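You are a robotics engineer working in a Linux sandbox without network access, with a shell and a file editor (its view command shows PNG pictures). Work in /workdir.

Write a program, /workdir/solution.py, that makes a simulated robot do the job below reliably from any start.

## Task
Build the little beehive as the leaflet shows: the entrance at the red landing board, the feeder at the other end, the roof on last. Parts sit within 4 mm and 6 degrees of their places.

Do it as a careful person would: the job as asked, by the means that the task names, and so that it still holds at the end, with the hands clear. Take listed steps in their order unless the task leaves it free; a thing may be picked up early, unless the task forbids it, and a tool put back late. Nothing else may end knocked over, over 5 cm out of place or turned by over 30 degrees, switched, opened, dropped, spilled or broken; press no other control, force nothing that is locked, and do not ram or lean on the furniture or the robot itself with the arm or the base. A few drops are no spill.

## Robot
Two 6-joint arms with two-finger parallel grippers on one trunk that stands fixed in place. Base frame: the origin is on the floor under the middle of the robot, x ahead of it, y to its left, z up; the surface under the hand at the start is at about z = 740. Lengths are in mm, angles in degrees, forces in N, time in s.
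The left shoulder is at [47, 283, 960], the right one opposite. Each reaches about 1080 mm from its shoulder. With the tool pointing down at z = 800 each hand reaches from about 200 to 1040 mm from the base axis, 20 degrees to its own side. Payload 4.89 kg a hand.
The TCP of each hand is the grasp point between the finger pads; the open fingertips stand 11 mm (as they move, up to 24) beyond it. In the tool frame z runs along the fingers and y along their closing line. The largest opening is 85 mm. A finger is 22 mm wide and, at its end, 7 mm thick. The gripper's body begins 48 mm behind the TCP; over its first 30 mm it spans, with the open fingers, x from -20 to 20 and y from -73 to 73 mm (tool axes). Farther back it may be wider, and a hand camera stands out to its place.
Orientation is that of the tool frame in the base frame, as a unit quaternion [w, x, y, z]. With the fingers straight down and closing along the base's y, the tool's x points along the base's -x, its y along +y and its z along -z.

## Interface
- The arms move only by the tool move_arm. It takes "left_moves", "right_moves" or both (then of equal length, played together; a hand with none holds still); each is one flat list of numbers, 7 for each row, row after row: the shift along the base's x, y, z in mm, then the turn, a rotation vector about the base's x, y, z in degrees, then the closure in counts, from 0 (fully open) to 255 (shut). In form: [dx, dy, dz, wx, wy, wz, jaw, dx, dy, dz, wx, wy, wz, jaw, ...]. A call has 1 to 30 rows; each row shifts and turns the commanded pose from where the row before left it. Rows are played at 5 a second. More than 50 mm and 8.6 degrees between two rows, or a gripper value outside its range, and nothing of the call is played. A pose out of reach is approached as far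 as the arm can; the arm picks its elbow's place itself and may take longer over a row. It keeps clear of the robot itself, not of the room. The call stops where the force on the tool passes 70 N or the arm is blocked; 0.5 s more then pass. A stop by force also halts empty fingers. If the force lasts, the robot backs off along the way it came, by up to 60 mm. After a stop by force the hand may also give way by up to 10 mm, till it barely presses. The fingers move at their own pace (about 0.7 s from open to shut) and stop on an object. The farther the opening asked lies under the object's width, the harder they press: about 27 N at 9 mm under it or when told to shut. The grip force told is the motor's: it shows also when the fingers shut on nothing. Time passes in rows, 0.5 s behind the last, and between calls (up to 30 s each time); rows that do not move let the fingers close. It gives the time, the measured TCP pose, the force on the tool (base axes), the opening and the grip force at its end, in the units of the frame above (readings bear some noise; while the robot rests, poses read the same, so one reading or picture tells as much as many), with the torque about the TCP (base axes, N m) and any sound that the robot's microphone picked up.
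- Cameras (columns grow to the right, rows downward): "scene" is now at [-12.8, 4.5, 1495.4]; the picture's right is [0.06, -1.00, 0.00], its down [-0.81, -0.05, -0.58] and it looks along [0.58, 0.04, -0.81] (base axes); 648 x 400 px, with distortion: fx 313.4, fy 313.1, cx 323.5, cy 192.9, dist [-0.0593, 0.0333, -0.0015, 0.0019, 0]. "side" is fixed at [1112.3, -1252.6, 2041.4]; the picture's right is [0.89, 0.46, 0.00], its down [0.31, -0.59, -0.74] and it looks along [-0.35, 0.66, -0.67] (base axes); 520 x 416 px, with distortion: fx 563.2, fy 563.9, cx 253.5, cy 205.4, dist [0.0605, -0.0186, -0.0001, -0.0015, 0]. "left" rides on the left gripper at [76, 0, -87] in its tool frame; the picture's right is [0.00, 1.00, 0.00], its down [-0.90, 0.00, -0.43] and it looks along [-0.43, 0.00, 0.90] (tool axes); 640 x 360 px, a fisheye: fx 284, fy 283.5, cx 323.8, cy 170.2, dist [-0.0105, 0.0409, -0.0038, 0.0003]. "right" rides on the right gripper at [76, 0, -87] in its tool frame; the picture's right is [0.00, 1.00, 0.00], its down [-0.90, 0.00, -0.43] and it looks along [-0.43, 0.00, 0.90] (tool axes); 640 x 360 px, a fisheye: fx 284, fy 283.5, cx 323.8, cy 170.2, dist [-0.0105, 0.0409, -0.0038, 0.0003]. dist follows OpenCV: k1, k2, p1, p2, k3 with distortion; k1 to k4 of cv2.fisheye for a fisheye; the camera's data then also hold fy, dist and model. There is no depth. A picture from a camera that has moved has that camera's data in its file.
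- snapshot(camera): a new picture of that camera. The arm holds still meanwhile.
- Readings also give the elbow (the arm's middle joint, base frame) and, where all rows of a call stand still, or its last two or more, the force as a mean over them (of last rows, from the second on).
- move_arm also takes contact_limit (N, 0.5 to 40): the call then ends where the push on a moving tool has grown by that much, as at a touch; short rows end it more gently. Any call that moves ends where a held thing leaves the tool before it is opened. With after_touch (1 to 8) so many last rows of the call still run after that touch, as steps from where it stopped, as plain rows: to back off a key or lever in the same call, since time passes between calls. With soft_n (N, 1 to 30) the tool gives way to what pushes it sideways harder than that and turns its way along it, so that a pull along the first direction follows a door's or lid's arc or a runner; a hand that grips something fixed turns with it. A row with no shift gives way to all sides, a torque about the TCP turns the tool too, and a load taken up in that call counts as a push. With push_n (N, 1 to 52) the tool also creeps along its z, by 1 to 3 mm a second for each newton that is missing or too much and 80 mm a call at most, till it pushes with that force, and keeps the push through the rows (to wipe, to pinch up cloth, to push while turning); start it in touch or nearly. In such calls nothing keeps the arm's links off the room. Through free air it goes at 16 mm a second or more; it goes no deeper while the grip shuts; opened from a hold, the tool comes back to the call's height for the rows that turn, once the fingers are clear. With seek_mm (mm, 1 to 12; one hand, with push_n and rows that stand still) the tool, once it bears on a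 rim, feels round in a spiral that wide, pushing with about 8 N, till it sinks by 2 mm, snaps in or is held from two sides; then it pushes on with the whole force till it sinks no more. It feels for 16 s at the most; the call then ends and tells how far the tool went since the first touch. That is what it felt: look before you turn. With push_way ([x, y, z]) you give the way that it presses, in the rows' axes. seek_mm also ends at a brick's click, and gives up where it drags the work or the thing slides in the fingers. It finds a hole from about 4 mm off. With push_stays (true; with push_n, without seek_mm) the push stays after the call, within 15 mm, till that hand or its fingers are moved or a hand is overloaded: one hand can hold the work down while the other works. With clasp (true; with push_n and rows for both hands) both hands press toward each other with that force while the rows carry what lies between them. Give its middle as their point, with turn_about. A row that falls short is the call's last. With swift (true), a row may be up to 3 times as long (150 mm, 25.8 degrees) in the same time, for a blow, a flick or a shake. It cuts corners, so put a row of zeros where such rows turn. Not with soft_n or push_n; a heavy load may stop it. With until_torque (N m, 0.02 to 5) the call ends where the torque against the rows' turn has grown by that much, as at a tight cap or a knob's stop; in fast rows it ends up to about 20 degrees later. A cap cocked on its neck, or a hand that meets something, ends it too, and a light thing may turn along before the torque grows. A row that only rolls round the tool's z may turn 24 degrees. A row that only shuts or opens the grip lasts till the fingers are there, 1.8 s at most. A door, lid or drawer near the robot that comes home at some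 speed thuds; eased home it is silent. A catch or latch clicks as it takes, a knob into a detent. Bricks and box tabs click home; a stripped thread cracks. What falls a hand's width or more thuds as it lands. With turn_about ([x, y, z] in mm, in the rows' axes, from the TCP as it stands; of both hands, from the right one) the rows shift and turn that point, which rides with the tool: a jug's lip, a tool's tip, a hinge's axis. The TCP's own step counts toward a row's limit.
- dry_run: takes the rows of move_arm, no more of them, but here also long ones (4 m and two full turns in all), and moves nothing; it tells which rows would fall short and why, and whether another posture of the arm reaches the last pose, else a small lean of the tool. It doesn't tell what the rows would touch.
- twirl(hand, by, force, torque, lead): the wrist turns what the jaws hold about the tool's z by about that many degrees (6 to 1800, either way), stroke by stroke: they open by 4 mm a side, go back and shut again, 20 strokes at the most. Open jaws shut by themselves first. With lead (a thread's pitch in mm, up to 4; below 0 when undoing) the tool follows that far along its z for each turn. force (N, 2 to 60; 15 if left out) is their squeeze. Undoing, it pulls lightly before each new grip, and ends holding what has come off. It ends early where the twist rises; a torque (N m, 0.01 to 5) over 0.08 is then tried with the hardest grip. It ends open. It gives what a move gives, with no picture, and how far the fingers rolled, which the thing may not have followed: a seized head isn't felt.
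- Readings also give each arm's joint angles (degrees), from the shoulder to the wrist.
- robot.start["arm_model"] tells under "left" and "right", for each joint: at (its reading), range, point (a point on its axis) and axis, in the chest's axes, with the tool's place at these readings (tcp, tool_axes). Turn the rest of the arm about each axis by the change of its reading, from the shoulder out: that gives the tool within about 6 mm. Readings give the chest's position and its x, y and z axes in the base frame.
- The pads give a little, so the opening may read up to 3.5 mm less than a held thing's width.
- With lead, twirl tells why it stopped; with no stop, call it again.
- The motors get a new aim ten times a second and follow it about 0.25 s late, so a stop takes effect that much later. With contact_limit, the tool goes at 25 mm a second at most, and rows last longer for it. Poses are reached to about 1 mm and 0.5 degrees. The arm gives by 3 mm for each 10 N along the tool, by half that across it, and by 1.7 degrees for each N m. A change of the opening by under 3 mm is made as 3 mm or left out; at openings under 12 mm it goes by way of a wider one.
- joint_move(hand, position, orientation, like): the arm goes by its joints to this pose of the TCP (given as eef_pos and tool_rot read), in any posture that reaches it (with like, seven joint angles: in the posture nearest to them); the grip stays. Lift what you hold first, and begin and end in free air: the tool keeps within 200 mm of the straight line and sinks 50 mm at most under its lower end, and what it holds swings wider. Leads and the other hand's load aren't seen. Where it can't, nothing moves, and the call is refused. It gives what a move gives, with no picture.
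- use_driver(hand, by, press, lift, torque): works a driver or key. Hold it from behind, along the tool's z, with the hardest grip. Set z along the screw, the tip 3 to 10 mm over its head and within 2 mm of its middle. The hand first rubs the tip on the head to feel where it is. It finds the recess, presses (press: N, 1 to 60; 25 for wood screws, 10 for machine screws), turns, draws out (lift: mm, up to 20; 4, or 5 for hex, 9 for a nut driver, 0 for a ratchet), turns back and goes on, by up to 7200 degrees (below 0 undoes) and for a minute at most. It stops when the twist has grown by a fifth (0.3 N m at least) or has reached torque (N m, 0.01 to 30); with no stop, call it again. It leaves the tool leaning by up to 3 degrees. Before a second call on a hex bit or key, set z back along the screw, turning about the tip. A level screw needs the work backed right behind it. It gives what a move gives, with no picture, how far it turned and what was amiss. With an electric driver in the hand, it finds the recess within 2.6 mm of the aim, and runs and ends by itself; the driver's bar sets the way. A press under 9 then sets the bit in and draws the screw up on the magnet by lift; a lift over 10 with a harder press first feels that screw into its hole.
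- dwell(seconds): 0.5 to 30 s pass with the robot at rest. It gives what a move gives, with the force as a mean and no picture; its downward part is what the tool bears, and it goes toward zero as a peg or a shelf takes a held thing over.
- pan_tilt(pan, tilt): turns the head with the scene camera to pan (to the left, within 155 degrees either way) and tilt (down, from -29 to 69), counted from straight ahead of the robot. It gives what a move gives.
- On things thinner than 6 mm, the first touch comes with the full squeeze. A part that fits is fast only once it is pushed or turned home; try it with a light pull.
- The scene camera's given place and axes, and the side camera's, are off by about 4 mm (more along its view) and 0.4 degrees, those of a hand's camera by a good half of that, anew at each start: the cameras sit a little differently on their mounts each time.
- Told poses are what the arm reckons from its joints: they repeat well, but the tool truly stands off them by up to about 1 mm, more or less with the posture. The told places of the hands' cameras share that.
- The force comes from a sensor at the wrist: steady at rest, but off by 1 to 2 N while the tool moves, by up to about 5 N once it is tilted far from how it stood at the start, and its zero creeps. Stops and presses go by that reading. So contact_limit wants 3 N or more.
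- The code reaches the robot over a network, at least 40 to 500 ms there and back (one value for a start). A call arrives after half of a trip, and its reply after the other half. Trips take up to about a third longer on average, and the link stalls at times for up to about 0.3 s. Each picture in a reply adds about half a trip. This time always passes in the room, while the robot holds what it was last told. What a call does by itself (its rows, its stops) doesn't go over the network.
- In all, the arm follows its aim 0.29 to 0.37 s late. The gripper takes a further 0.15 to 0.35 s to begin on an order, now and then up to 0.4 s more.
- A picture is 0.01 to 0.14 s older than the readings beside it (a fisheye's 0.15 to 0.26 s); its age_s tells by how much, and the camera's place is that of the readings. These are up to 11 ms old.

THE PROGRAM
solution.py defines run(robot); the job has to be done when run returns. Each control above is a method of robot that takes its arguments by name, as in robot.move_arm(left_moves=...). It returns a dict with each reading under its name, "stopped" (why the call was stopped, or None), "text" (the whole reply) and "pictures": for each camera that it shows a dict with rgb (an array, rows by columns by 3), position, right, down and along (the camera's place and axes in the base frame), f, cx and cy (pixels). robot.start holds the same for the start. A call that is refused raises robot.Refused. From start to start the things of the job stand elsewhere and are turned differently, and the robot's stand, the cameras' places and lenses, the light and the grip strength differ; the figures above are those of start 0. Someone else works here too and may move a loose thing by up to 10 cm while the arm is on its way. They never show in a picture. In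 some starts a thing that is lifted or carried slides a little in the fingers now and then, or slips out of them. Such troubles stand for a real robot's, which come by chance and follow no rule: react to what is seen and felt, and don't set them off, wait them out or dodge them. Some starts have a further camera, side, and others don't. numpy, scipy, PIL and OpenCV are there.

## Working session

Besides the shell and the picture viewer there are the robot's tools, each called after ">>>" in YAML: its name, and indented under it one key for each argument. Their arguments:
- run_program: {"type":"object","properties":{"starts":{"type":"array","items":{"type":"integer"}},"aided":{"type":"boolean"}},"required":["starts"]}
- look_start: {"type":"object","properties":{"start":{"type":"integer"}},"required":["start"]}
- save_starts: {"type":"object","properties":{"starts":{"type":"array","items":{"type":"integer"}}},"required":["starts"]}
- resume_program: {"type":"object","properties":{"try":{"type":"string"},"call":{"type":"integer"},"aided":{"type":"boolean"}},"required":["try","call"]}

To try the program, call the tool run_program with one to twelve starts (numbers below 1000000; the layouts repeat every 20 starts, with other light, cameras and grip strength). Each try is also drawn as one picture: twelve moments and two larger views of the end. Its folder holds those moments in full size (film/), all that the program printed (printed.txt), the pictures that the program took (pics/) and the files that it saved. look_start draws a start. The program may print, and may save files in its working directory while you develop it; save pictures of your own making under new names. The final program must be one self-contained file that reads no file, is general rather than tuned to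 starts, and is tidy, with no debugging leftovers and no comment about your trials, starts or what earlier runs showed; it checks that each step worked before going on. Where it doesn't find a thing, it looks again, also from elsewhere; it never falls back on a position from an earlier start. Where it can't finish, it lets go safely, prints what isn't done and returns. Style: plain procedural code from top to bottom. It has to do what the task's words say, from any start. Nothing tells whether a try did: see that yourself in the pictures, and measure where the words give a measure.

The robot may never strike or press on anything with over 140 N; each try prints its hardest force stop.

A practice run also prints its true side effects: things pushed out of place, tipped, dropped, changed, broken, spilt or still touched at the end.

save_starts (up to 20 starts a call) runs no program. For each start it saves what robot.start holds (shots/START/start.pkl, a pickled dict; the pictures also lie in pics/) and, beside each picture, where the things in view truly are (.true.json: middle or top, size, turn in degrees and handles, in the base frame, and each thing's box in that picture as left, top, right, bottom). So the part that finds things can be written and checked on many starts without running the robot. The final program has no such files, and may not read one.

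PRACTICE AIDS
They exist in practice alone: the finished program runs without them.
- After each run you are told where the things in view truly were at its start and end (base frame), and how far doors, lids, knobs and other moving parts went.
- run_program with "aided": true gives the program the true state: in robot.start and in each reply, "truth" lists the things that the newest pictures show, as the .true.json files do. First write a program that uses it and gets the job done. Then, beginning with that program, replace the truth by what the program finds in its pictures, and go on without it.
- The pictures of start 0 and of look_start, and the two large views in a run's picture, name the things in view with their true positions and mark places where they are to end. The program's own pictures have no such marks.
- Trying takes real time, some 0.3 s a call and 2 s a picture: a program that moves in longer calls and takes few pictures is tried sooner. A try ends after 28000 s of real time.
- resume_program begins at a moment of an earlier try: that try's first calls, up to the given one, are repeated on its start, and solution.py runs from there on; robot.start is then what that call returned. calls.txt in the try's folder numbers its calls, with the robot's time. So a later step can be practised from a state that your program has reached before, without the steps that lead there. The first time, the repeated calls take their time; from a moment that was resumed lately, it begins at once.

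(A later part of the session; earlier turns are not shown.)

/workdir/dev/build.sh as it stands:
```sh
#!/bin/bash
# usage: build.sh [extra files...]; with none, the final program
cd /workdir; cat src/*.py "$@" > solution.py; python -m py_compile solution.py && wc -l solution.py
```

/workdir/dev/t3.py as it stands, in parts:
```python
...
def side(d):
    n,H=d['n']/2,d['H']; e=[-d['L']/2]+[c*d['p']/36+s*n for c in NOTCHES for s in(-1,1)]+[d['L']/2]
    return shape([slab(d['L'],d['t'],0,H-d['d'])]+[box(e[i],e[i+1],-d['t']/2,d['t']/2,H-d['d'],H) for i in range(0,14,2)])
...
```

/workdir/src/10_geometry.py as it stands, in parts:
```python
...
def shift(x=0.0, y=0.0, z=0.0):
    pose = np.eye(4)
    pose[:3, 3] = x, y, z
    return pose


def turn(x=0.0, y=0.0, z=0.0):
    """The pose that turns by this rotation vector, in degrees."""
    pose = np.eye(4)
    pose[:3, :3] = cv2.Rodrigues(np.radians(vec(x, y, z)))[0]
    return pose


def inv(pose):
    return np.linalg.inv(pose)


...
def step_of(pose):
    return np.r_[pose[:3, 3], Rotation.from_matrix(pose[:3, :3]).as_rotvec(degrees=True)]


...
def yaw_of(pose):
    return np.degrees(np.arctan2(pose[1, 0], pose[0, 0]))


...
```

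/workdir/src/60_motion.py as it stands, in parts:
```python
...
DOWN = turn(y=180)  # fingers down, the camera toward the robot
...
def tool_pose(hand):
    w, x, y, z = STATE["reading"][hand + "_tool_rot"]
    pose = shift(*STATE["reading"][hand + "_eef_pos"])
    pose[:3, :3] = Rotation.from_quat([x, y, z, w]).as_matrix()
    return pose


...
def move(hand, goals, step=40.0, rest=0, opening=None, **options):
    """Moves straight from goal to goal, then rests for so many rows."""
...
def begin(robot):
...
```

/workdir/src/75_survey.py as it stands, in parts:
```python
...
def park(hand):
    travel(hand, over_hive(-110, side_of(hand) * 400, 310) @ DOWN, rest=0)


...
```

```bash
cd /workdir; grep -n -A1 -E '^ *(30[0-9]|31[0-6])\.[0-9] +\. ' runs/011_start0/log.txt | grep ' \. ' | cut -c1-620 | head -14; echo; grep -E '^ *(26[01])\.[0-9] +\. ' runs/011_start11/log.txt | cut -c1-700; grep -n 'park\|take ' runs/011_start11/log.txt | cut -c1-160; grep -h 'STOP\|SHORT' runs/011_*/log.txt | grep -v 'cl[0-9]' | sed 's/.*STOP/STOP/' | cut -c1-250 | sort | uniq -c | sort -rn | head -20
```

```text
293: 301.9     . 124 l 7 cl8 [371.2, -89.2, 820.1] err [0.5, 0.1, -0.2] [-0.1, 0.0, 0.2] F [0.2, 0.6, 3.8] [-0.52, 0.07, -0.03] w 50.0 27.0 
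301: 304.1     . 126 l 6 cl8 [370.4, -88.5, 812.6] err [-0.3, -0.4, 0.2] [-0.1, 0.0, 0.3] F [0.2, 0.4, 3.9] [-0.52, 0.07, -0.03] w 50.0 26.0 
302: 307.6     . 127 l 14 cl10 [370.5, -88.2, 797.1] err [-0.2, -0.1, -0.3] [0.3, 0.1, -0.3] F [0.3, 0.5, 3.3] [-0.46, 0.08, -0.02] w 50.0 27.0 
306: 309.6     . 128 l 4  [370.5, -88.2, 797.1] err [0.0, 0.0, 0.0] [-0.0, -0.0, -0.0] F [0.0, 0.5, 3.3] [-0.44, 0.07, -0.05] w 54.8 0.0 
307: 311.7     . 129 l 7  [370.5, -126.1, 821.8] err [0.1, 0.0, 0.5] [0.0, -0.0, 0.0] F [-0.3, 0.5, 4.0] [-0.52, 0.06, -0.09] w 54.8 0.0 
308: 313.6     . 130 l 4  [370.5, -126.1, 821.8] err [0.0, 0.0, 0.0] [-0.0, -0.0, -0.0] F [0.2, 0.6, 4.0] [-0.52, 0.09, -0.04] w 84.8 0.0 
319: 315.9    . 132 l 30  [370.0, -126.3, 963.0] err [-155.7, -128.6, -9.6] [4.1, 85.6, -147.9] F [-0.2, 0.9, 3.7] [-0.52, 0.05, -0.1] w 84.8 0.0 SHORT clock: 315.9 left_eef_pos: [370.0, -126.3, 963.0] left_tool_rot: [-0.34, 0.621, 0.619, 0.34] left_wrist_force: [-0.2, 0.9, 3.7] left_ft_torque: [-0.52, 0.05, -0.1] left_grip_width: 84.8 left_grip_force: 0.1 left_joint angles: [58.1, 55.3, 0.0, 38.9, 41.2, 116.6, -18.7] left_elbow: [238.8, 119.9, 1201.9] left hand out of reach, approached as far as the arm can: row 6 (row 6: the arm would meet the 
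320: 316.8    . 133 l 14  [369.9, -126.3, 962.8] err [-165.0, -136.2, -9.8] [57.5, 0.0, -0.2] F [-0.3, 1.1, 3.7] [-0.52, 0.04, -0.11] w 84.8 0.0 SHORT clock: 316.8 left_eef_pos: [369.9, -126.3, 962.8] left_tool_rot: [-0.34, 0.621, 0.619, 0.34] left_wrist_force: [-0.3, 1.1, 3.7] left_ft_torque: [-0.52, 0.04, -0.11] left_grip_width: 84.8 left_grip_force: 0.0 left_joint angles: [58.1, 55.4, 0.0, 38.8, 41.1, 116.6, -18.6] left_elbow: [238.8, 119.9, 1201.9] left hand out of reach, approached as far as the arm can: row 1 (row 1: the arm would meet the

 261.9    . 105 r 19  [298.7, 229.3, 931.8] err [28.6, -0.4, 23.7] [0.3, 0.3, -25.8] F [0.6, -0.2, 0.4] [0.04, 0.08, 0.0] w 85.2 0.0 SHORT clock: 261.9 left_eef_pos: [326.2, 510.1, 1074.6] left_tool_rot: [-0.002, 0.003, 1.0, -0.001] left_wrist_force: [0.0, -1.2, 1.6] left_ft_torque: [0.18, 0.0, 0.0] left_grip_width: 49.9 left_grip_force: 36.9 left_joint angles: [-47.1, -35.0, 0.0, 123.7, 88.5, 90.0, -47.4] left_elbow: [-101.1, 237.0, 1307.8] right_eef_pos: [298.7, 229.3, 931.8] right_tool_rot: [-0.002, 0.231, 0.973, 0.004] right_wris
5:   1.8   > park (left)
7:   4.7   < park None
9:   5.7   > park (right)
11:   8.5   < park None
31:  42.4   > park (right)
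33:  47.8   < park None
80:  81.6  > take (left, slide[592.7, 104.9, 740.7, 55.3, 3.3, -178.1]m0.50, grip[0.0, 3.8, 47.2, -180.0, -15.0, -90.0])
89: 118.1  < take True slide[-8.9, -0.0, 47.3, -165.0, 0.0, -90.0]m0.65
97: 118.1   > park (left)
99: 124.2   < park None
107: 136.4   > take (right, post[270.0, 56.0, 757.5, -0.1, -0.1, -89.3]m0.55, grip[-0.0, 0.0, 105.9, 180.0, 0.0, 180.0])
116: 151.0   < take True post[0.1, 0.0, 105.5, 180.0, 0.0, 180.0]m0.43
147: 170.3   > take (right, post[270.0, 114.1, 757.5, -0.1, 0.1, -89.7]m0.54, grip[-0.0, 0.0, 105.9, 180.0, 0.0, 180.0])
156: 185.7   < take True post[-0.3, 0.0, 106.0, 180.0, 0.0, 180.0]m0.43
194: 212.8   > take (right, post[269.7, 172.2, 757.2, -0.2, 0.2, -90.5]m0.51, grip[0.0, -0.0, 105.9, 180.0, 0.0, -0.0])
203: 229.0   < take True post[0.2, 0.0, 106.2, 180.0, 0.0, -0.0]m0.51
242: 258.2   > take (right, post[270.1, 230.1, 757.2, -0.0, 0.2, -90.9]m0.50, grip[-0.0, -0.0, 105.9, -180.0, 0.0, -90.0])
244: 261.9   < take False post[270.1, 230.1, 757.2, -0.0, 0.2, -90.9]m0.50
247: 261.9   > take (right, post[270.1, 230.1, 757.2, -0.0, 0.2, -90.9]m0.50, grip[-0.0, -0.0, 105.9, -180.0, 0.0, -90.0])
249: 263.2   < take False post[270.1, 230.1, 757.2, -0.0, 0.2, -90.9]m0.50
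252: 263.2   > take (right, post[270.1, 230.1, 757.2, -0.0, 0.2, -90.9]m0.50, grip[-0.0, -0.0, 105.9, -180.0, 0.0, -90.0])
254: 264.5   < take False post[270.1, 230.1, 757.2, -0.0, 0.2, -90.9]m0.50
257: 264.5   > take (right, post[270.1, 230.1, 757.2, -0.0, 0.2, -90.9]m0.50, grip[-0.0, -0.0, 105.9, -180.0, 0.0, -90.0])
259: 265.9   < take False post[270.1, 230.1, 757.2, -0.0, 0.2, -90.9]m0.50
262: 265.9   > take (right, post[270.1, 230.1, 757.2, -0.0, 0.2, -90.9]m0.50, grip[-0.0, -0.0, 105.9, -180.0, 0.0, -90.0])
264: 267.2   < take False post[270.1, 230.1, 757.2, -0.0, 0.2, -90.9]m0.50
267: 267.2   > take (right, post[270.1, 230.1, 757.2, -0.0, 0.2, -90.9]m0.50, grip[-0.0, -0.0, 105.9, -180.0, 0.0, -90.0])
269: 268.5   < take False post[270.1, 230.1, 757.2, -0.0, 0.2, -90.9]m0.50
271: 268.5  > park (right)
273: 273.4  < park None
285: 297.0  > park (left)
287: 302.5  < park None
      1 STOP row 1 (right hand): the force on the tool passed its limit at 70 N (the readings are from after the stop); the commanded pose is now the measured one
      1  324.1   . 140 l 22  [369.9, -126.3, 962.8] err [-55.0, -536.2, -110.8] [44.8, 44.8, -81.8] F [0.1, 0.8, 4.0] [-0.54, 0.07, -0.06] w 84.8 0.0 SHORT clock: 324.1 left_eef_pos: [369.9, -126.3, 962.8] left_tool_rot: [-0.34, 0.621, 0.619, 0.34] left_wris
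      1  323.1    . 139 l 21  [369.9, -126.3, 962.8] err [-240.9, -444.6, 65.5] [57.4, -0.1, -0.2] F [-0.4, 1.2, 3.6] [-0.52, 0.04, -0.11] w 84.8 0.0 SHORT clock: 323.1 left_eef_pos: [369.9, -126.3, 962.8] left_tool_rot: [-0.34, 0.621, 0.619, 0.34] left_wris
      1  322.0    . 138 l 21  [369.9, -126.3, 962.8] err [-282.8, -444.6, 65.5] [57.5, -0.0, -0.2] F [-0.1, 0.8, 3.7] [-0.5, 0.06, -0.08] w 84.8 0.0 SHORT clock: 322.0 left_eef_pos: [369.9, -126.3, 962.8] left_tool_rot: [-0.34, 0.621, 0.619, 0.34] left_wrist
      1  321.0    . 137 l 21  [369.9, -126.3, 962.8] err [-240.9, -444.6, 65.5] [57.4, -0.1, -0.2] F [-0.3, 0.8, 3.7] [-0.5, 0.04, -0.1] w 84.8 0.0 SHORT clock: 321.0 left_eef_pos: [369.9, -126.3, 962.8] left_tool_rot: [-0.34, 0.621, 0.619, 0.34] left_wrist_
      1  319.9    . 136 l 21  [369.9, -126.3, 962.8] err [-282.8, -444.6, 65.5] [57.5, -0.0, -0.2] F [-0.3, 0.7, 3.5] [-0.48, 0.04, -0.11] w 84.8 0.0 SHORT clock: 319.9 left_eef_pos: [369.9, -126.3, 962.8] left_tool_rot: [-0.34, 0.621, 0.619, 0.34] left_wris
      1  318.8    . 135 l 21  [369.9, -126.3, 962.8] err [-240.9, -444.6, 65.5] [57.4, -0.1, -0.2] F [-0.3, 0.7, 3.6] [-0.49, 0.04, -0.11] w 84.8 0.0 SHORT clock: 318.8 left_eef_pos: [369.9, -126.3, 962.8] left_tool_rot: [-0.34, 0.621, 0.619, 0.34] left_wris
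      1  317.8    . 134 l 21  [369.9, -126.3, 962.9] err [-282.8, -444.6, 65.6] [57.5, -0.0, -0.2] F [-0.3, 0.9, 3.9] [-0.54, 0.04, -0.11] w 84.8 0.0 SHORT clock: 317.8 left_eef_pos: [369.9, -126.3, 962.9] left_tool_rot: [-0.34, 0.621, 0.619, 0.34] left_wris
      1  316.8    . 133 l 14  [369.9, -126.3, 962.8] err [-165.0, -136.2, -9.8] [57.5, 0.0, -0.2] F [-0.3, 1.1, 3.7] [-0.52, 0.04, -0.11] w 84.8 0.0 SHORT clock: 316.8 left_eef_pos: [369.9, -126.3, 962.8] left_tool_rot: [-0.34, 0.621, 0.619, 0.34] left_wrist
      1  315.9    . 132 l 30  [370.0, -126.3, 963.0] err [-155.7, -128.6, -9.6] [4.1, 85.6, -147.9] F [-0.2, 0.9, 3.7] [-0.52, 0.05, -0.1] w 84.8 0.0 SHORT clock: 315.9 left_eef_pos: [370.0, -126.3, 963.0] left_tool_rot: [-0.34, 0.621, 0.619, 0.34] left_wris
      1  268.5    . 110 r 10  [298.7, 229.3, 931.8] err [28.6, -0.4, 23.7] [0.3, 0.3, -25.8] F [0.6, -0.3, 0.3] [0.06, 0.09, 0.0] w 85.2 0.0 SHORT clock: 268.5 left_eef_pos: [326.2, 510.1, 1074.6] left_tool_rot: [-0.002, 0.003, 1.0, -0.001] left_wrist_force:
      1  267.2    . 109 r 10  [298.7, 229.3, 931.8] err [28.6, -0.4, 23.7] [0.3, 0.3, -25.8] F [0.7, -0.4, 0.3] [0.08, 0.11, -0.01] w 85.2 0.0 SHORT clock: 267.2 left_eef_pos: [326.2, 510.1, 1074.6] left_tool_rot: [-0.002, 0.003, 1.0, -0.001] left_wrist_forc
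      1  265.9    . 108 r 10  [298.7, 229.3, 931.8] err [28.6, -0.4, 23.7] [0.3, 0.3, -25.8] F [0.4, -0.1, 0.3] [0.03, 0.06, 0.0] w 85.2 0.0 SHORT clock: 265.9 left_eef_pos: [326.2, 510.1, 1074.6] left_tool_rot: [-0.002, 0.003, 1.0, -0.001] left_wrist_force:
      1  264.5    . 107 r 10  [298.7, 229.3, 931.8] err [28.6, -0.4, 23.7] [0.3, 0.3, -25.8] F [0.6, -0.2, 0.4] [0.05, 0.1, 0.0] w 85.2 0.0 SHORT clock: 264.5 left_eef_pos: [326.2, 510.1, 1074.6] left_tool_rot: [-0.002, 0.003, 1.0, -0.001] left_wrist_force: 
      1  263.2    . 106 r 10  [298.7, 229.3, 931.8] err [28.6, -0.4, 23.7] [0.3, 0.3, -25.8] F [0.6, -0.2, 0.2] [0.04, 0.09, -0.01] w 85.2 0.0 SHORT clock: 263.2 left_eef_pos: [326.2, 510.1, 1074.6] left_tool_rot: [-0.002, 0.003, 1.0, -0.001] left_wrist_forc
      1  261.9    . 105 r 19  [298.7, 229.3, 931.8] err [28.6, -0.4, 23.7] [0.3, 0.3, -25.8] F [0.6, -0.2, 0.4] [0.04, 0.08, 0.0] w 85.2 0.0 SHORT clock: 261.9 left_eef_pos: [326.2, 510.1, 1074.6] left_tool_rot: [-0.002, 0.003, 1.0, -0.001] left_wrist_force:
```

View /workdir/runs/011_start0/film.png

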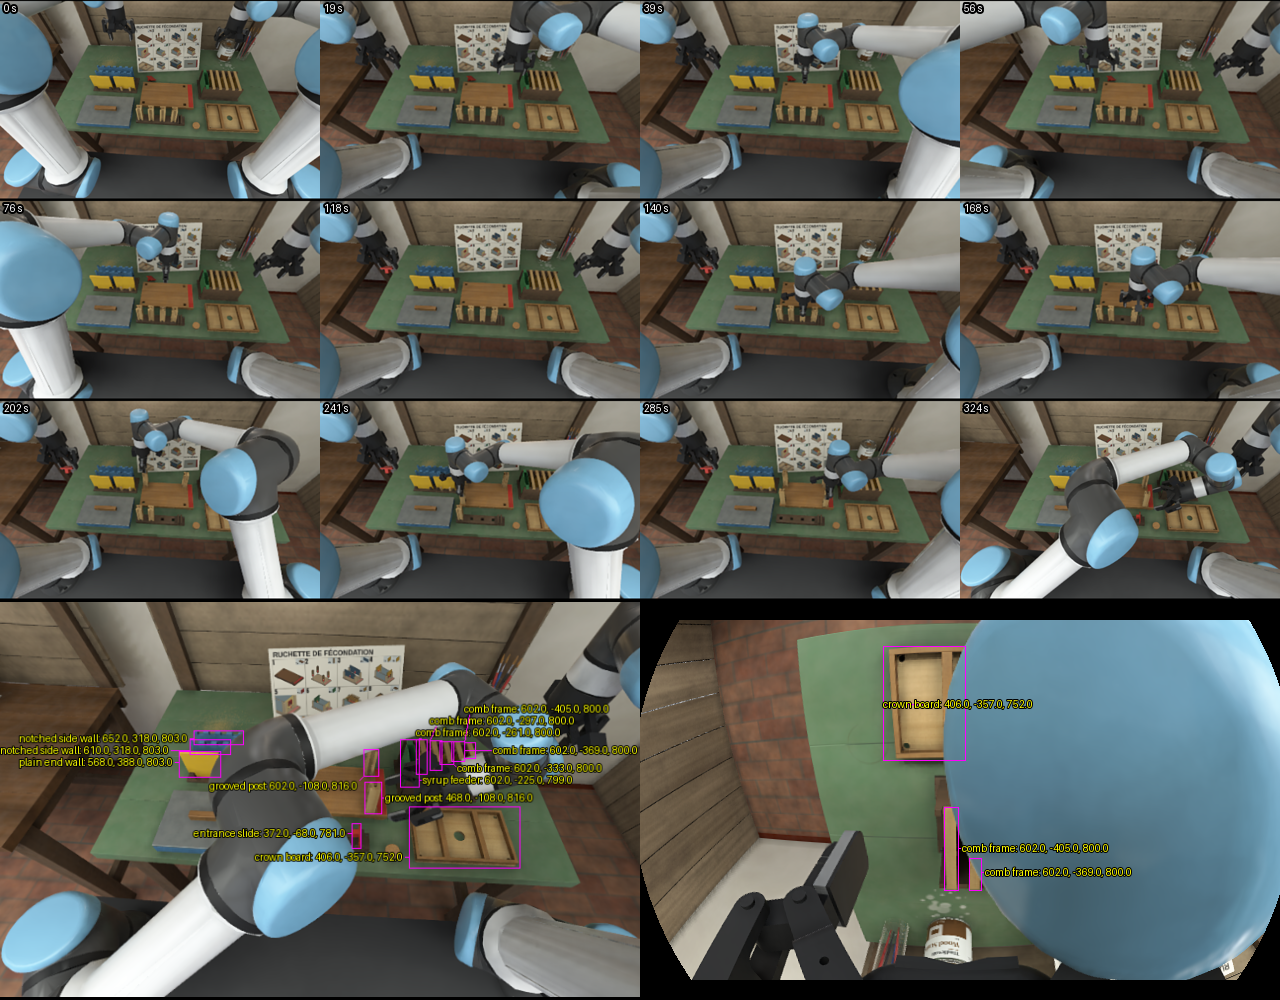

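```bash
cd /workdir; grep -h -i 'reach' runs/011_start11/calls.txt runs/011_start0/calls.txt | head -3 | cut -c1-600; ls runs/011_start11; head -c 1500 runs/011_start11/calls.txt; ls shots/*/pics/*side.png; python - <<'E'
import cv2,glob,numpy as np
fs=sorted(glob.glob('/workdir/shots/*/pics/*side.png'))[:6]
ims=[cv2.imread(f) for f in fs]
cv2.imwrite('/workdir/v/a.png',np.vstack([np.hstack(ims[:3]),np.hstack(ims[3:6])]))
print(fs)
E
```

```text
calls.txt
film
film.png
log.txt
pics
printed.txt
solution.py
view001.pkl
view002.pkl
view003.pkl
view004.pkl
view005.pkl
view006.pkl
view007.pkl
view008.pkl
view009.pkl
view010.pkl
view011.pkl
view012.pkl
view013.pkl
view014.pkl
view015.pkl
view016.pkl
view017.pkl
view018.pkl
view019.pkl
view020.pkl
view021.pkl
view022.pkl
view023.pkl
view024.pkl
view025.pkl
view026.pkl
view027.pkl
view028.pkl
view029.pkl
view030.pkl
view031.pkl
view032.pkl
1 1.8 s move_arm
2 4.7 s move_arm
3 5.7 s move_arm
4 8.5 s move_arm
5 10.9 s move_arm
6 11.1 s snapshot
7 14.2 s move_arm
8 14.4 s snapshot
9 17.7 s move_arm
10 17.9 s snapshot
11 20.8 s move_arm
12 20.9 s snapshot
13 26.5 s move_arm
14 26.6 s snapshot
15 29.6 s move_arm
16 29.8 s snapshot
17 34.4 s move_arm
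18 34.5 s snapshot
19 39.1 s move_arm
20 39.3 s snapshot
21 42.4 s move_arm
22 42.5 s snapshot
23 47.8 s move_arm
24 50.3 s move_arm
25 50.4 s snapshot
26 53.5 s move_arm
27 53.7 s snapshot
28 57.0 s move_arm
29 57.2 s snapshot
30 60.2 s move_arm
31 60.3 s snapshot
32 65.8 s move_arm
33 66.0 s snapshot
34 69.0 s move_arm
35 69.2 s snapshot
36 73.8 s move_arm
37 73.9 s snapshot
38 78.5 s move_arm
39 78.7 s snapshot
40 81.6 s move_arm
41 81.8 s snapshot
42 107.4 s move_arm
43 107.5 s snapshot
44 109.7 s move_arm
45 111.2 s move_arm
46 113.8 s move_arm
47 116.0 s move_arm
48 118.1 s move_arm
49 124.2 s move_arm
50 129.7 s move_arm
51 129.8 s snapshot
52 136.4 s move_arm
53 136.6 s snapshot
54 139.6 s move_arm
55 139.7 s snapshot
56 142.1 s move_arm
57 143.6 s move_arm
58 146.8 s move_arm
59 149.0 s move_arm
60 151.0 s move_arm
61 153.8 s move_arm
62 156.1 s move_arm
63 156.2 s snapshot
64 158.5 s move_arm
65 163.4 s move_arm
66 165.6 s move_arm
67 167.9 s move_arm
68 170.3 s move_arm
69 170.4 s snapshot
70 174.2 s move_arm
71 174.3 s snapshot
72 176.7 s move_arm
73 178.2 s move_arm
74 181.6 s move_arm
75 183.6 s move_arm
76 185.7 s move_arm
77 191.2 s move_arm
78 191.3 s snashots/0/pics/000_side.png
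shots/1/pics/000_side.png
shots/10/pics/000_side.png
shots/11/pics/000_side.png
shots/12/pics/000_side.png
shots/13/pics/000_side.png
shots/14/pics/000_side.png
shots/15/pics/000_side.png
shots/16/pics/000_side.png
shots/17/pics/000_side.png
shots/18/pics/000_side.png
shots/19/pics/000_side.png
shots/2/pics/000_side.png
shots/3/pics/000_side.png
shots/4/pics/000_side.png
shots/5/pics/000_side.png
shots/6/pics/000_side.png
shots/7/pics/000_side.png
shots/8/pics/000_side.png
shots/9/pics/000_side.png
['/workdir/shots/0/pics/000_side.png', '/workdir/shots/1/pics/000_side.png', '/workdir/shots/10/pics/000_side.png', '/workdir/shots/11/pics/000_side.png', '/workdir/shots/12/pics/000_side.png', '/workdir/shots/13/pics/000_side.png']
```

View /workdir/v/a.png

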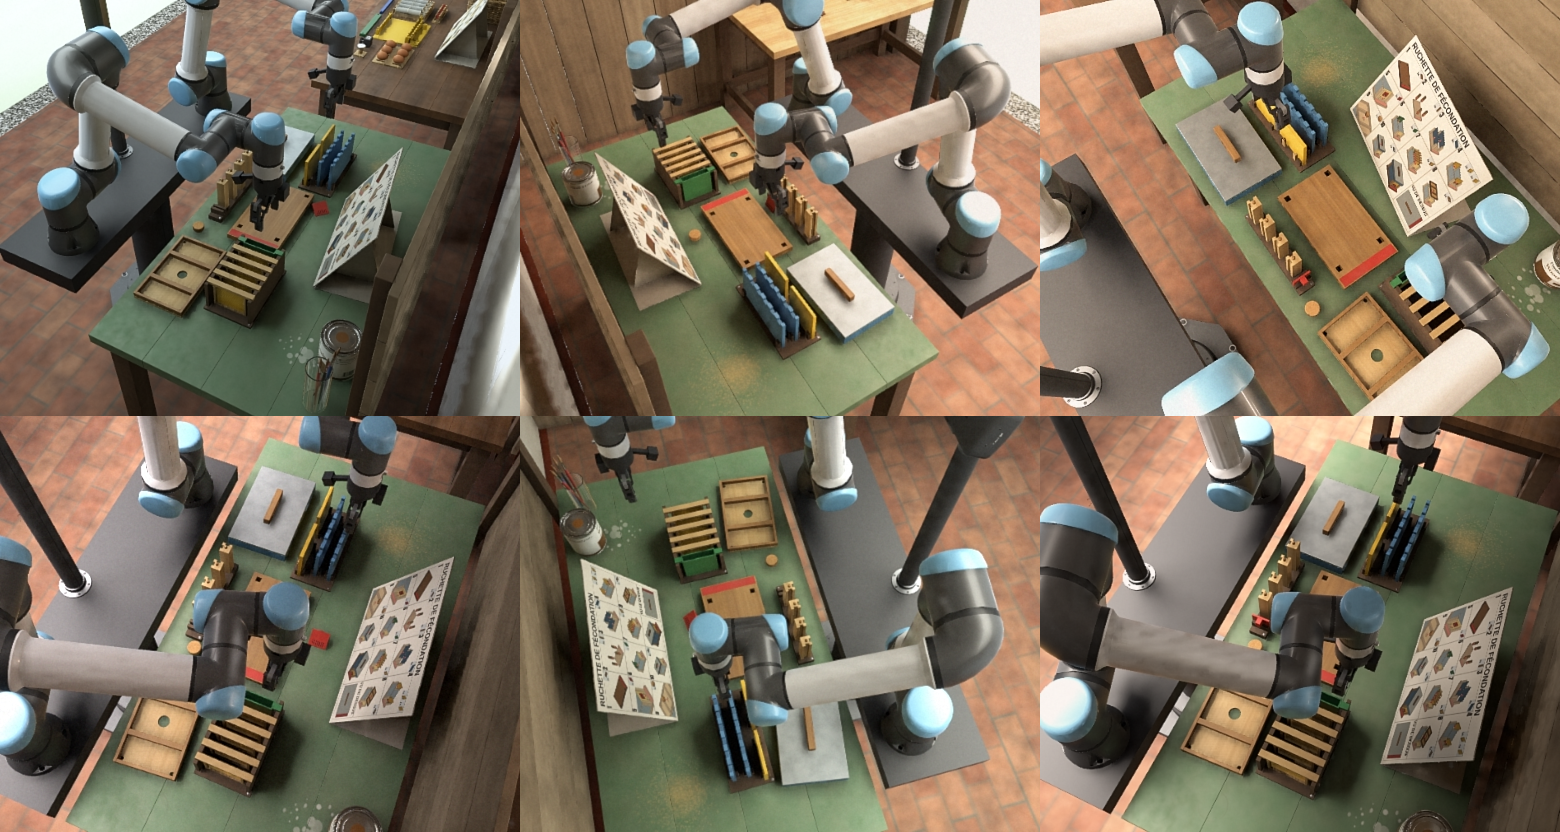

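```bash
cd /workdir; cat > dev/tail_dry.py <<'E'

def run(robot):
    begin(robot)
    def dry(hand, goal):
        s = tool_pose(hand)
        row = np.r_[goal[:3, 3] - s[:3, 3], step_of(goal @ inv(s))[3:], 0]
        r = robot.dry_run(**{hand + "_moves": row.tolist()})
        print(np.round(goal[:3, 3]), round(yaw_of(goal @ inv(DOWN))), {k: v for k, v in r.items() if k not in ('pictures',)}, '\n')
    for yaw in (0, 90, 179, -90):
        dry("right", shift(270, 230, 863) @ turn(z=yaw) @ DOWN)
    dry("right", shift(500, -100, 900) @ DOWN)
    dry("right", shift(1500, -100, 900) @ DOWN)
    print(park.__name__, move("left", [shift(430, 620, 1080) @ DOWN]))
    for yaw in (0, 90, 179, -90):
        dry("right", shift(270, 230, 863) @ turn(z=yaw) @ DOWN)
E
dev/build.sh dev/tail_dry.py
```

```text
1311 solution.py
```

>>> resume_program:
  try: "011_start11"
  call: 103
  aided: true

```text
start 11: the program ran to its end; ended at 262 s after 11 calls; force stops 0; side effects: none; picture: runs/012_start11/film.png
truly, at the start (base frame, mm): grooved post middle [270.0, 230.0, 810.0], turned -90.0 degrees; grooved post middle [270.0, 172.0, 810.0], turned -90.0 degrees; grooved post middle [270.0, 114.0, 810.0], turned -90.0 degrees; grooved post middle [270.0, 56.0, 810.0], turned -90.0 degrees; notched side wall middle [552.0, 418.0, 803.0], turned -90.0 degrees; notched side wall middle [510.0, 418.0, 803.0], turned -90.0 degrees; plain end wall middle [468.0, 488.0, 803.0], turned -90.0 degrees; entrance wall middle [463.0, 348.0, 803.0], turned -90.0 degrees; entrance slide middle [591.0, 128.0, 747.0], turned -178.0 degrees; syrup feeder middle [502.0, -125.0, 799.0], turned -90.0 degrees; comb frame middle [502.0, -161.0, 800.0], turned -90.0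 degrees; comb frame middle [502.0, -197.0, 800.0], turned -90.0 degrees; comb frame middle [502.0, -233.0, 800.0], turned -90.0 degrees; comb frame middle [502.0, -269.0, 800.0], turned -90.0 degrees; comb frame middle [502.0, -305.0, 800.0], turned -90.0 degrees; crown board middle [300.0, -245.0, 752.0], turned -84.0 degrees
truly, at the end (base frame, mm): grooved post middle [270.0, 230.0, 810.0], turned -90.0 degrees; grooved post middle [368.0, 228.0, 816.0], turned 90.0 degrees; grooved post middle [502.0, 228.0, 816.0], turned 0.0 degrees; grooved post middle [502.0, -8.0, 816.0], turned -90.0 degrees; notched side wall middle [552.0, 418.0, 803.0], turned -90.0 degrees; notched side wall middle [510.0, 418.0, 803.0], turned -90.0 degrees; plain end wall middle [468.0, 488.0, 803.0], turned -90.0 degrees; entrance wall middle [463.0, 348.0, 803.0], turned -90.0 degrees; entrance slide middle [432.0, 490.0, 756.0], turned 179.0 degrees; syrup feeder middle [502.0, -125.0, 799.0], turned -90.0 degrees; comb frame middle [502.0, -161.0, 800.0], turned -90.0 degrees; comb frame middle [502.0, -197.0, 800.0], turned -90.0 degrees; comb frame middle [502.0, -233.0, 800.0], turned -90.0 degrees; comb frame middle [502.0, -269.0, 800.0], turned -90.0 degrees; comb frame middle [502.0, -305.0, 800.0], turned -90.0 degrees; crown board middle [300.0, -245.0, 752.0], turned -84.0 degrees
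ze': [264.0, 162.0, 24.0], 'yaw': -84.0, 'tilt': 0, 'foot_top_z': [740.0, 764.0]}]} 

[270. 230. 863.] -90 {'stopped': None, 'text': 'every row is in reach', 'every row is in reach': '', 'truth': [{'name': 'grooved post', 'centre': [270.0, 230.0, 810.0], 'size': [28.0, 28.0, 135.0], 'yaw': -90.0, 'tilt': 0, 'foot_top_z': [742.0, 877.0]}, {'name': 'grooved post', 'centre': [368.0, 228.0, 816.0], 'size': [28.0, 28.0, 135.0], 'yaw': 90.0, 'tilt': 0, 'foot_top_z': [748.0, 883.0]}, {'name': 'grooved post', 'centre': [502.0, 228.0, 816.0], 'size': [28.0, 28.0, 135.0], 'yaw': 0.0, 'tilt': 0, 'foot_top_z': [748.0, 883.0]}, {'name': 'grooved post', 'centre': [502.0, -8.0, 816.0], 'size': [28.0, 28.0, 135.0], 'yaw': -90.0, 'tilt': 0, 'foot_top_z': [748.0, 883.0]}, {'name': 'notched side wall', 'centre': [552.0, 418.0, 803.0], 'size': [219.0, 10.0, 110.0], 'yaw': -90.0, 'tilt': 0, 'foot_top_z': [748.0, 858.0]}, {'name': 'notched side wall', 'centre': [510.0, 418.0, 803.0], 'size': [219.0, 10.0, 110.0], 'yaw': -90.0, 'tilt': 0, 'foot_top_z': [748.0, 858.0]}, {'name': 'plain end wall', 'centre': [469.0, 488.0, 803.0], 'size': [117.0, 10.0, 110.0], 'yaw': -90.0, 'tilt': 0, 'foot_top_z': [748.0, 858.0]}, {'name': 'entrance wall', 'centre': [463.0, 348.0, 803.0], 'size': [117.0, 20.0, 110.0], 'yaw': -90.0, 'tilt': 0, 'foot_top_z': [748.0, 858.0]}, {'name': 'entrance slide', 'centre': [432.0, 490.0, 756.0], 'size': [50.0, 22.0, 46.0], 'yaw': 179.0, 'tilt': 90, 'foot_top_z': [740.0, 772.0]}, {'name': 'syrup feeder', 'centre': [502.0, -125.0, 799.0], 'size': [24.0, 144.0, 94.0], 'yaw': -90.0, 'tilt': 0, 'foot_top_z': [752.0, 846.0]}, {'name': 'comb frame', 'centre': [502.0, -161.0, 800.0], 'size': [16.0, 144.0, 92.0], 'yaw': -90.0, 'tilt': 0, 'foot_top_z': [754.0, 846.0]}, {'name': 'comb frame',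 'centre': [502.0, -197.0, 800.0], 'size': [16.0, 144.0, 92.0], 'yaw': -90.0, 'tilt': 0, 'foot_top_z': [754.0, 846.0]}, {'name': 'comb frame', 'centre': [502.0, -233.0, 800.0], 'size': [16.0, 144.0, 92.0], 'yaw': -90.0, 'tilt': 0, 'foot_top_z': [754.0, 846.0]}, {'name': 'comb frame', 'centre': [502.0, -269.0, 800.0], 'size': [16.0, 144.0, 92.0], 'yaw': -90.0, 'tilt': 0, 'foot_top_z': [754.0, 846.0]}, {'name': 'comb frame', 'centre': [502.0, -305.0, 800.0], 'size': [16.0, 144.0, 92.0], 'yaw': -90.0, 'tilt': 0, 'foot_top_z': [754.0, 846.0]}, {'name': 'crown board', 'centre': [300.0, -245.0, 752.0], 'size': [264.0, 162.0, 24.0], 'yaw': -84.0, 'tilt': 0, 'foot_top_z': [740.0, 764.0]}]}
```

```bash
cd /workdir; sed "s/'truth'.*//" runs/012_start11/printed.txt | grep . | cut -c1-700; cat runs/012_start11/calls.txt | tail -12
```

```text
[270. 230. 863.] 0 {'stopped': None, 'text': 'right hand would fall short: row 1 (row 1: the arm would meet the other arm; short by 45.0 mm and 37.0 degrees; no clear posture reaches the last pose from here; it does with the tool turned by [0.0, 15.0, 0.0] degrees about the base axes)', 'right hand would fall short': 'row 1 (row 1: the arm would meet the other arm; short by 45.0 mm and 37.0 degrees; no clear posture reaches the last pose from here; it does with the tool turned by [0.0, 15.0, 0.0] degrees about the base axes)', 
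[270. 230. 863.] 90 {'stopped': None, 'text': 'right hand would fall short: row 1 (row 1: joint 6 at its end (1 is at the shoulder); short by 91.0 mm and 150.0 degrees; another posture of the arm reaches the last pose)', 'right hand would fall short': 'row 1 (row 1: joint 6 at its end (1 is at the shoulder); short by 91.0 mm and 150.0 degrees; another posture of the arm reaches the last pose)', 
[270. 230. 863.] 179 {'stopped': None, 'text': 'right hand would fall short: row 1 (row 1: joint 6 at its end (1 is at the shoulder); short by 74.0 mm and 62.0 degrees; another posture of the arm reaches the last pose)', 'right hand would fall short': 'row 1 (row 1: joint 6 at its end (1 is at the shoulder); short by 74.0 mm and 62.0 degrees; another posture of the arm reaches the last pose)', 
[270. 230. 863.] -90 {'stopped': None, 'text': 'every row is in reach', 'every row is in reach': '', 
[ 500. -100.  900.] 0 {'stopped': None, 'text': 'every row is in reach', 'every row is in reach': '', 
[1500. -100.  900.] 0 {'stopped': None, 'text': 'right hand would fall short: row 1 (row 1: joint 3 at its end (1 is at the shoulder); short by 726.0 mm and 56.0 degrees; no clear posture reaches the last pose from here)', 'right hand would fall short': 'row 1 (row 1: joint 3 at its end (1 is at the shoulder); short by 726.0 mm and 56.0 degrees; no clear posture reaches the last pose from here)', 
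park None
[270. 230. 863.] 0 {'stopped': None, 'text': 'right hand would fall short: row 1 (row 1: the arm would meet the other arm; short by 48.0 mm and 40.0 degrees; no clear posture reaches the last pose from here; it does with the tool turned by [0.0, 15.0, 0.0] degrees about the base axes)', 'right hand would fall short': 'row 1 (row 1: the arm would meet the other arm; short by 48.0 mm and 40.0 degrees; no clear posture reaches the last pose from here; it does with the tool turned by [0.0, 15.0, 0.0] degrees about the base axes)', 
[270. 230. 863.] 90 {'stopped': None, 'text': 'right hand would fall short: row 1 (row 1: joint 6 at its end (1 is at the shoulder); short by 91.0 mm and 150.0 degrees; another posture of the arm reaches the last pose)', 'right hand would fall short': 'row 1 (row 1: joint 6 at its end (1 is at the shoulder); short by 91.0 mm and 150.0 degrees; another posture of the arm reaches the last pose)', 
[270. 230. 863.] 179 {'stopped': None, 'text': 'right hand would fall short: row 1 (row 1: joint 6 at its end (1 is at the shoulder); short by 74.0 mm and 62.0 degrees; another posture of the arm reaches the last pose)', 'right hand would fall short': 'row 1 (row 1: joint 6 at its end (1 is at the shoulder); short by 74.0 mm and 62.0 degrees; another posture of the arm reaches the last pose)', 
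[270. 230. 863.] -90 {'stopped': None, 'text': 'every row is in reach', 'every row is in reach': '', 
103 258.2 s move_arm
104 258.4 s dry_run
105 258.6 s dry_run
106 258.7 s dry_run
107 258.9 s dry_run
108 259.0 s dry_run
109 259.3 s dry_run
110 261.3 s move_arm
111 261.5 s dry_run
112 261.6 s dry_run
113 261.8 s dry_run
114 261.9 s dry_run
```

```bash
cd /workdir; grep -n -B12 -A14 'passed its limit' runs/011_start3/log.txt | cut -c1-230
```

```text
799- 748.5     < search_for True
800- 748.5    < lose None
801- 748.5   < take False crown board[295.9, -348.7, 738.8, 0.0, 0.0, -93.2]m0.61
802- 748.5   > choose 
803- 748.5   < choose (right, crown board[294.8, -349.1, 738.9, -0.0, 0.1, 86.9]m0.60, grip[52.0, 0.0, 34.4, 180.0, 0.0, 90.0], [0.0, 0.0, 110.0, 0.0, 0.0, 180.0])
804- 748.5   > take (right, crown board[294.8, -349.1, 738.9, -0.0, 0.1, 86.9]m0.60, grip[52.0, 0.0, 34.4, 180.0, 0.0, 90.0])
805- 754.5    . 317 r 22  [297.4, -296.7, 818.4] err [-0.2, 0.4, 0.1] [0.2, 0.0, -0.2] F [0.5, 0.0, -0.6] [0.0, 0.08, -0.02] w 85.2 0.0 
806- 754.5    LOOK 80 right
807- 754.5    fit crown board  d [0.56, -0.89, -0.17, 0.01, -0.06, -0.04] sup 0.61 n 353 [295.7, -348.5, 738.8, -0.0, 0.0, 86.9]
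808- 757.1    . 319 r 4  [297.5, -296.7, 818.4] err [0.1, 0.0, 0.0] [-0.0, -0.0, -0.0] F [0.5, 0.2, -1.1] [-0.04, 0.08, -0.02] w 28.4 0.0 
809- 758.4    . 320 r 3  [298.5, -296.9, 791.6] err [-0.1, -0.3, 0.4] [0.1, 0.0, -0.2] F [0.5, 0.2, -1.0] [-0.03, 0.08, 0.0] w 28.4 0.0 
810- 759.8    . 321 r 9 cl6 [298.4, -296.9, 787.5] err [-0.2, -0.3, 14.3] [0.1, 0.0, -0.2] F [0.1, 0.3, -0.5] [-0.07, 0.02, -0.01] w 28.4 0.0 
811: 760.8    . 322 r 4  [297.9, -296.7, 788.4] err [-0.5, 0.2, 0.9] [0.0, 0.1, 0.0] F [-1.2, 1.7, 2.6] [0.11, -0.21, 0.02] w 0.4 0.0 STOP row 1 (right hand): the force on the tool passed its limit at 70 N (the readings are from a
812- 762.5    . 323 r 4  [298.2, -296.9, 788.2] err [0.3, -0.2, -0.2] [-0.0, -0.1, -0.0] F [0.3, 0.0, -0.7] [-0.01, 0.05, -0.02] w 28.0 0.0 
813- 764.1    . 324 r 4  [298.4, -296.8, 817.7] err [-0.2, -0.2, -0.5] [0.1, 0.0, -0.2] F [0.4, 0.1, -1.1] [-0.02, 0.03, -0.02] w 28.0 0.0 
814- 764.1    > lose (crown board[295.7, -348.5, 738.8, -0.0, 0.0, 86.9]m0.61)
815- 764.1     > search_for (crown board, [295.7, -348.5, 738.8, -0.0, 0.0, 86.9])
816- 769.5      . 325 r 23  [326.5, -348.3, 1060.2] err [0.7, 0.2, 0.3] [0.1, 0.1, 0.2] F [0.6, 0.3, -1.1] [-0.07, 0.09, -0.02] w 85.2 0.0 
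817- 769.5      LOOK 81 right
818- 773.4      . 327 r 15  [325.2, -348.3, 1059.3] err [-0.6, 0.2, -0.6] [-0.1, 0.1, -0.0] F [0.3, 0.1, -0.9] [-0.03, 0.04, -0.02] w 85.2 0.0 
819- 773.4      LOOK 82 right
820- 777.2      . 329 r 15  [326.2, -348.4, 1060.2] err [0.4, 0.1, 0.3] [0.1, 0.1, -0.0] F [0.5, 0.1, -0.8] [-0.03, 0.06, 0.0] w 85.2 0.0 
821- 777.2      LOOK 83 right
822- 777.2      > find 
823- 777.2      < find (crown board[294.9, -349.2, 739.2, 0.1, 0.0, 86.8]m0.60)
824- 777.2     < search_for True
825- 777.2    < lose None
```

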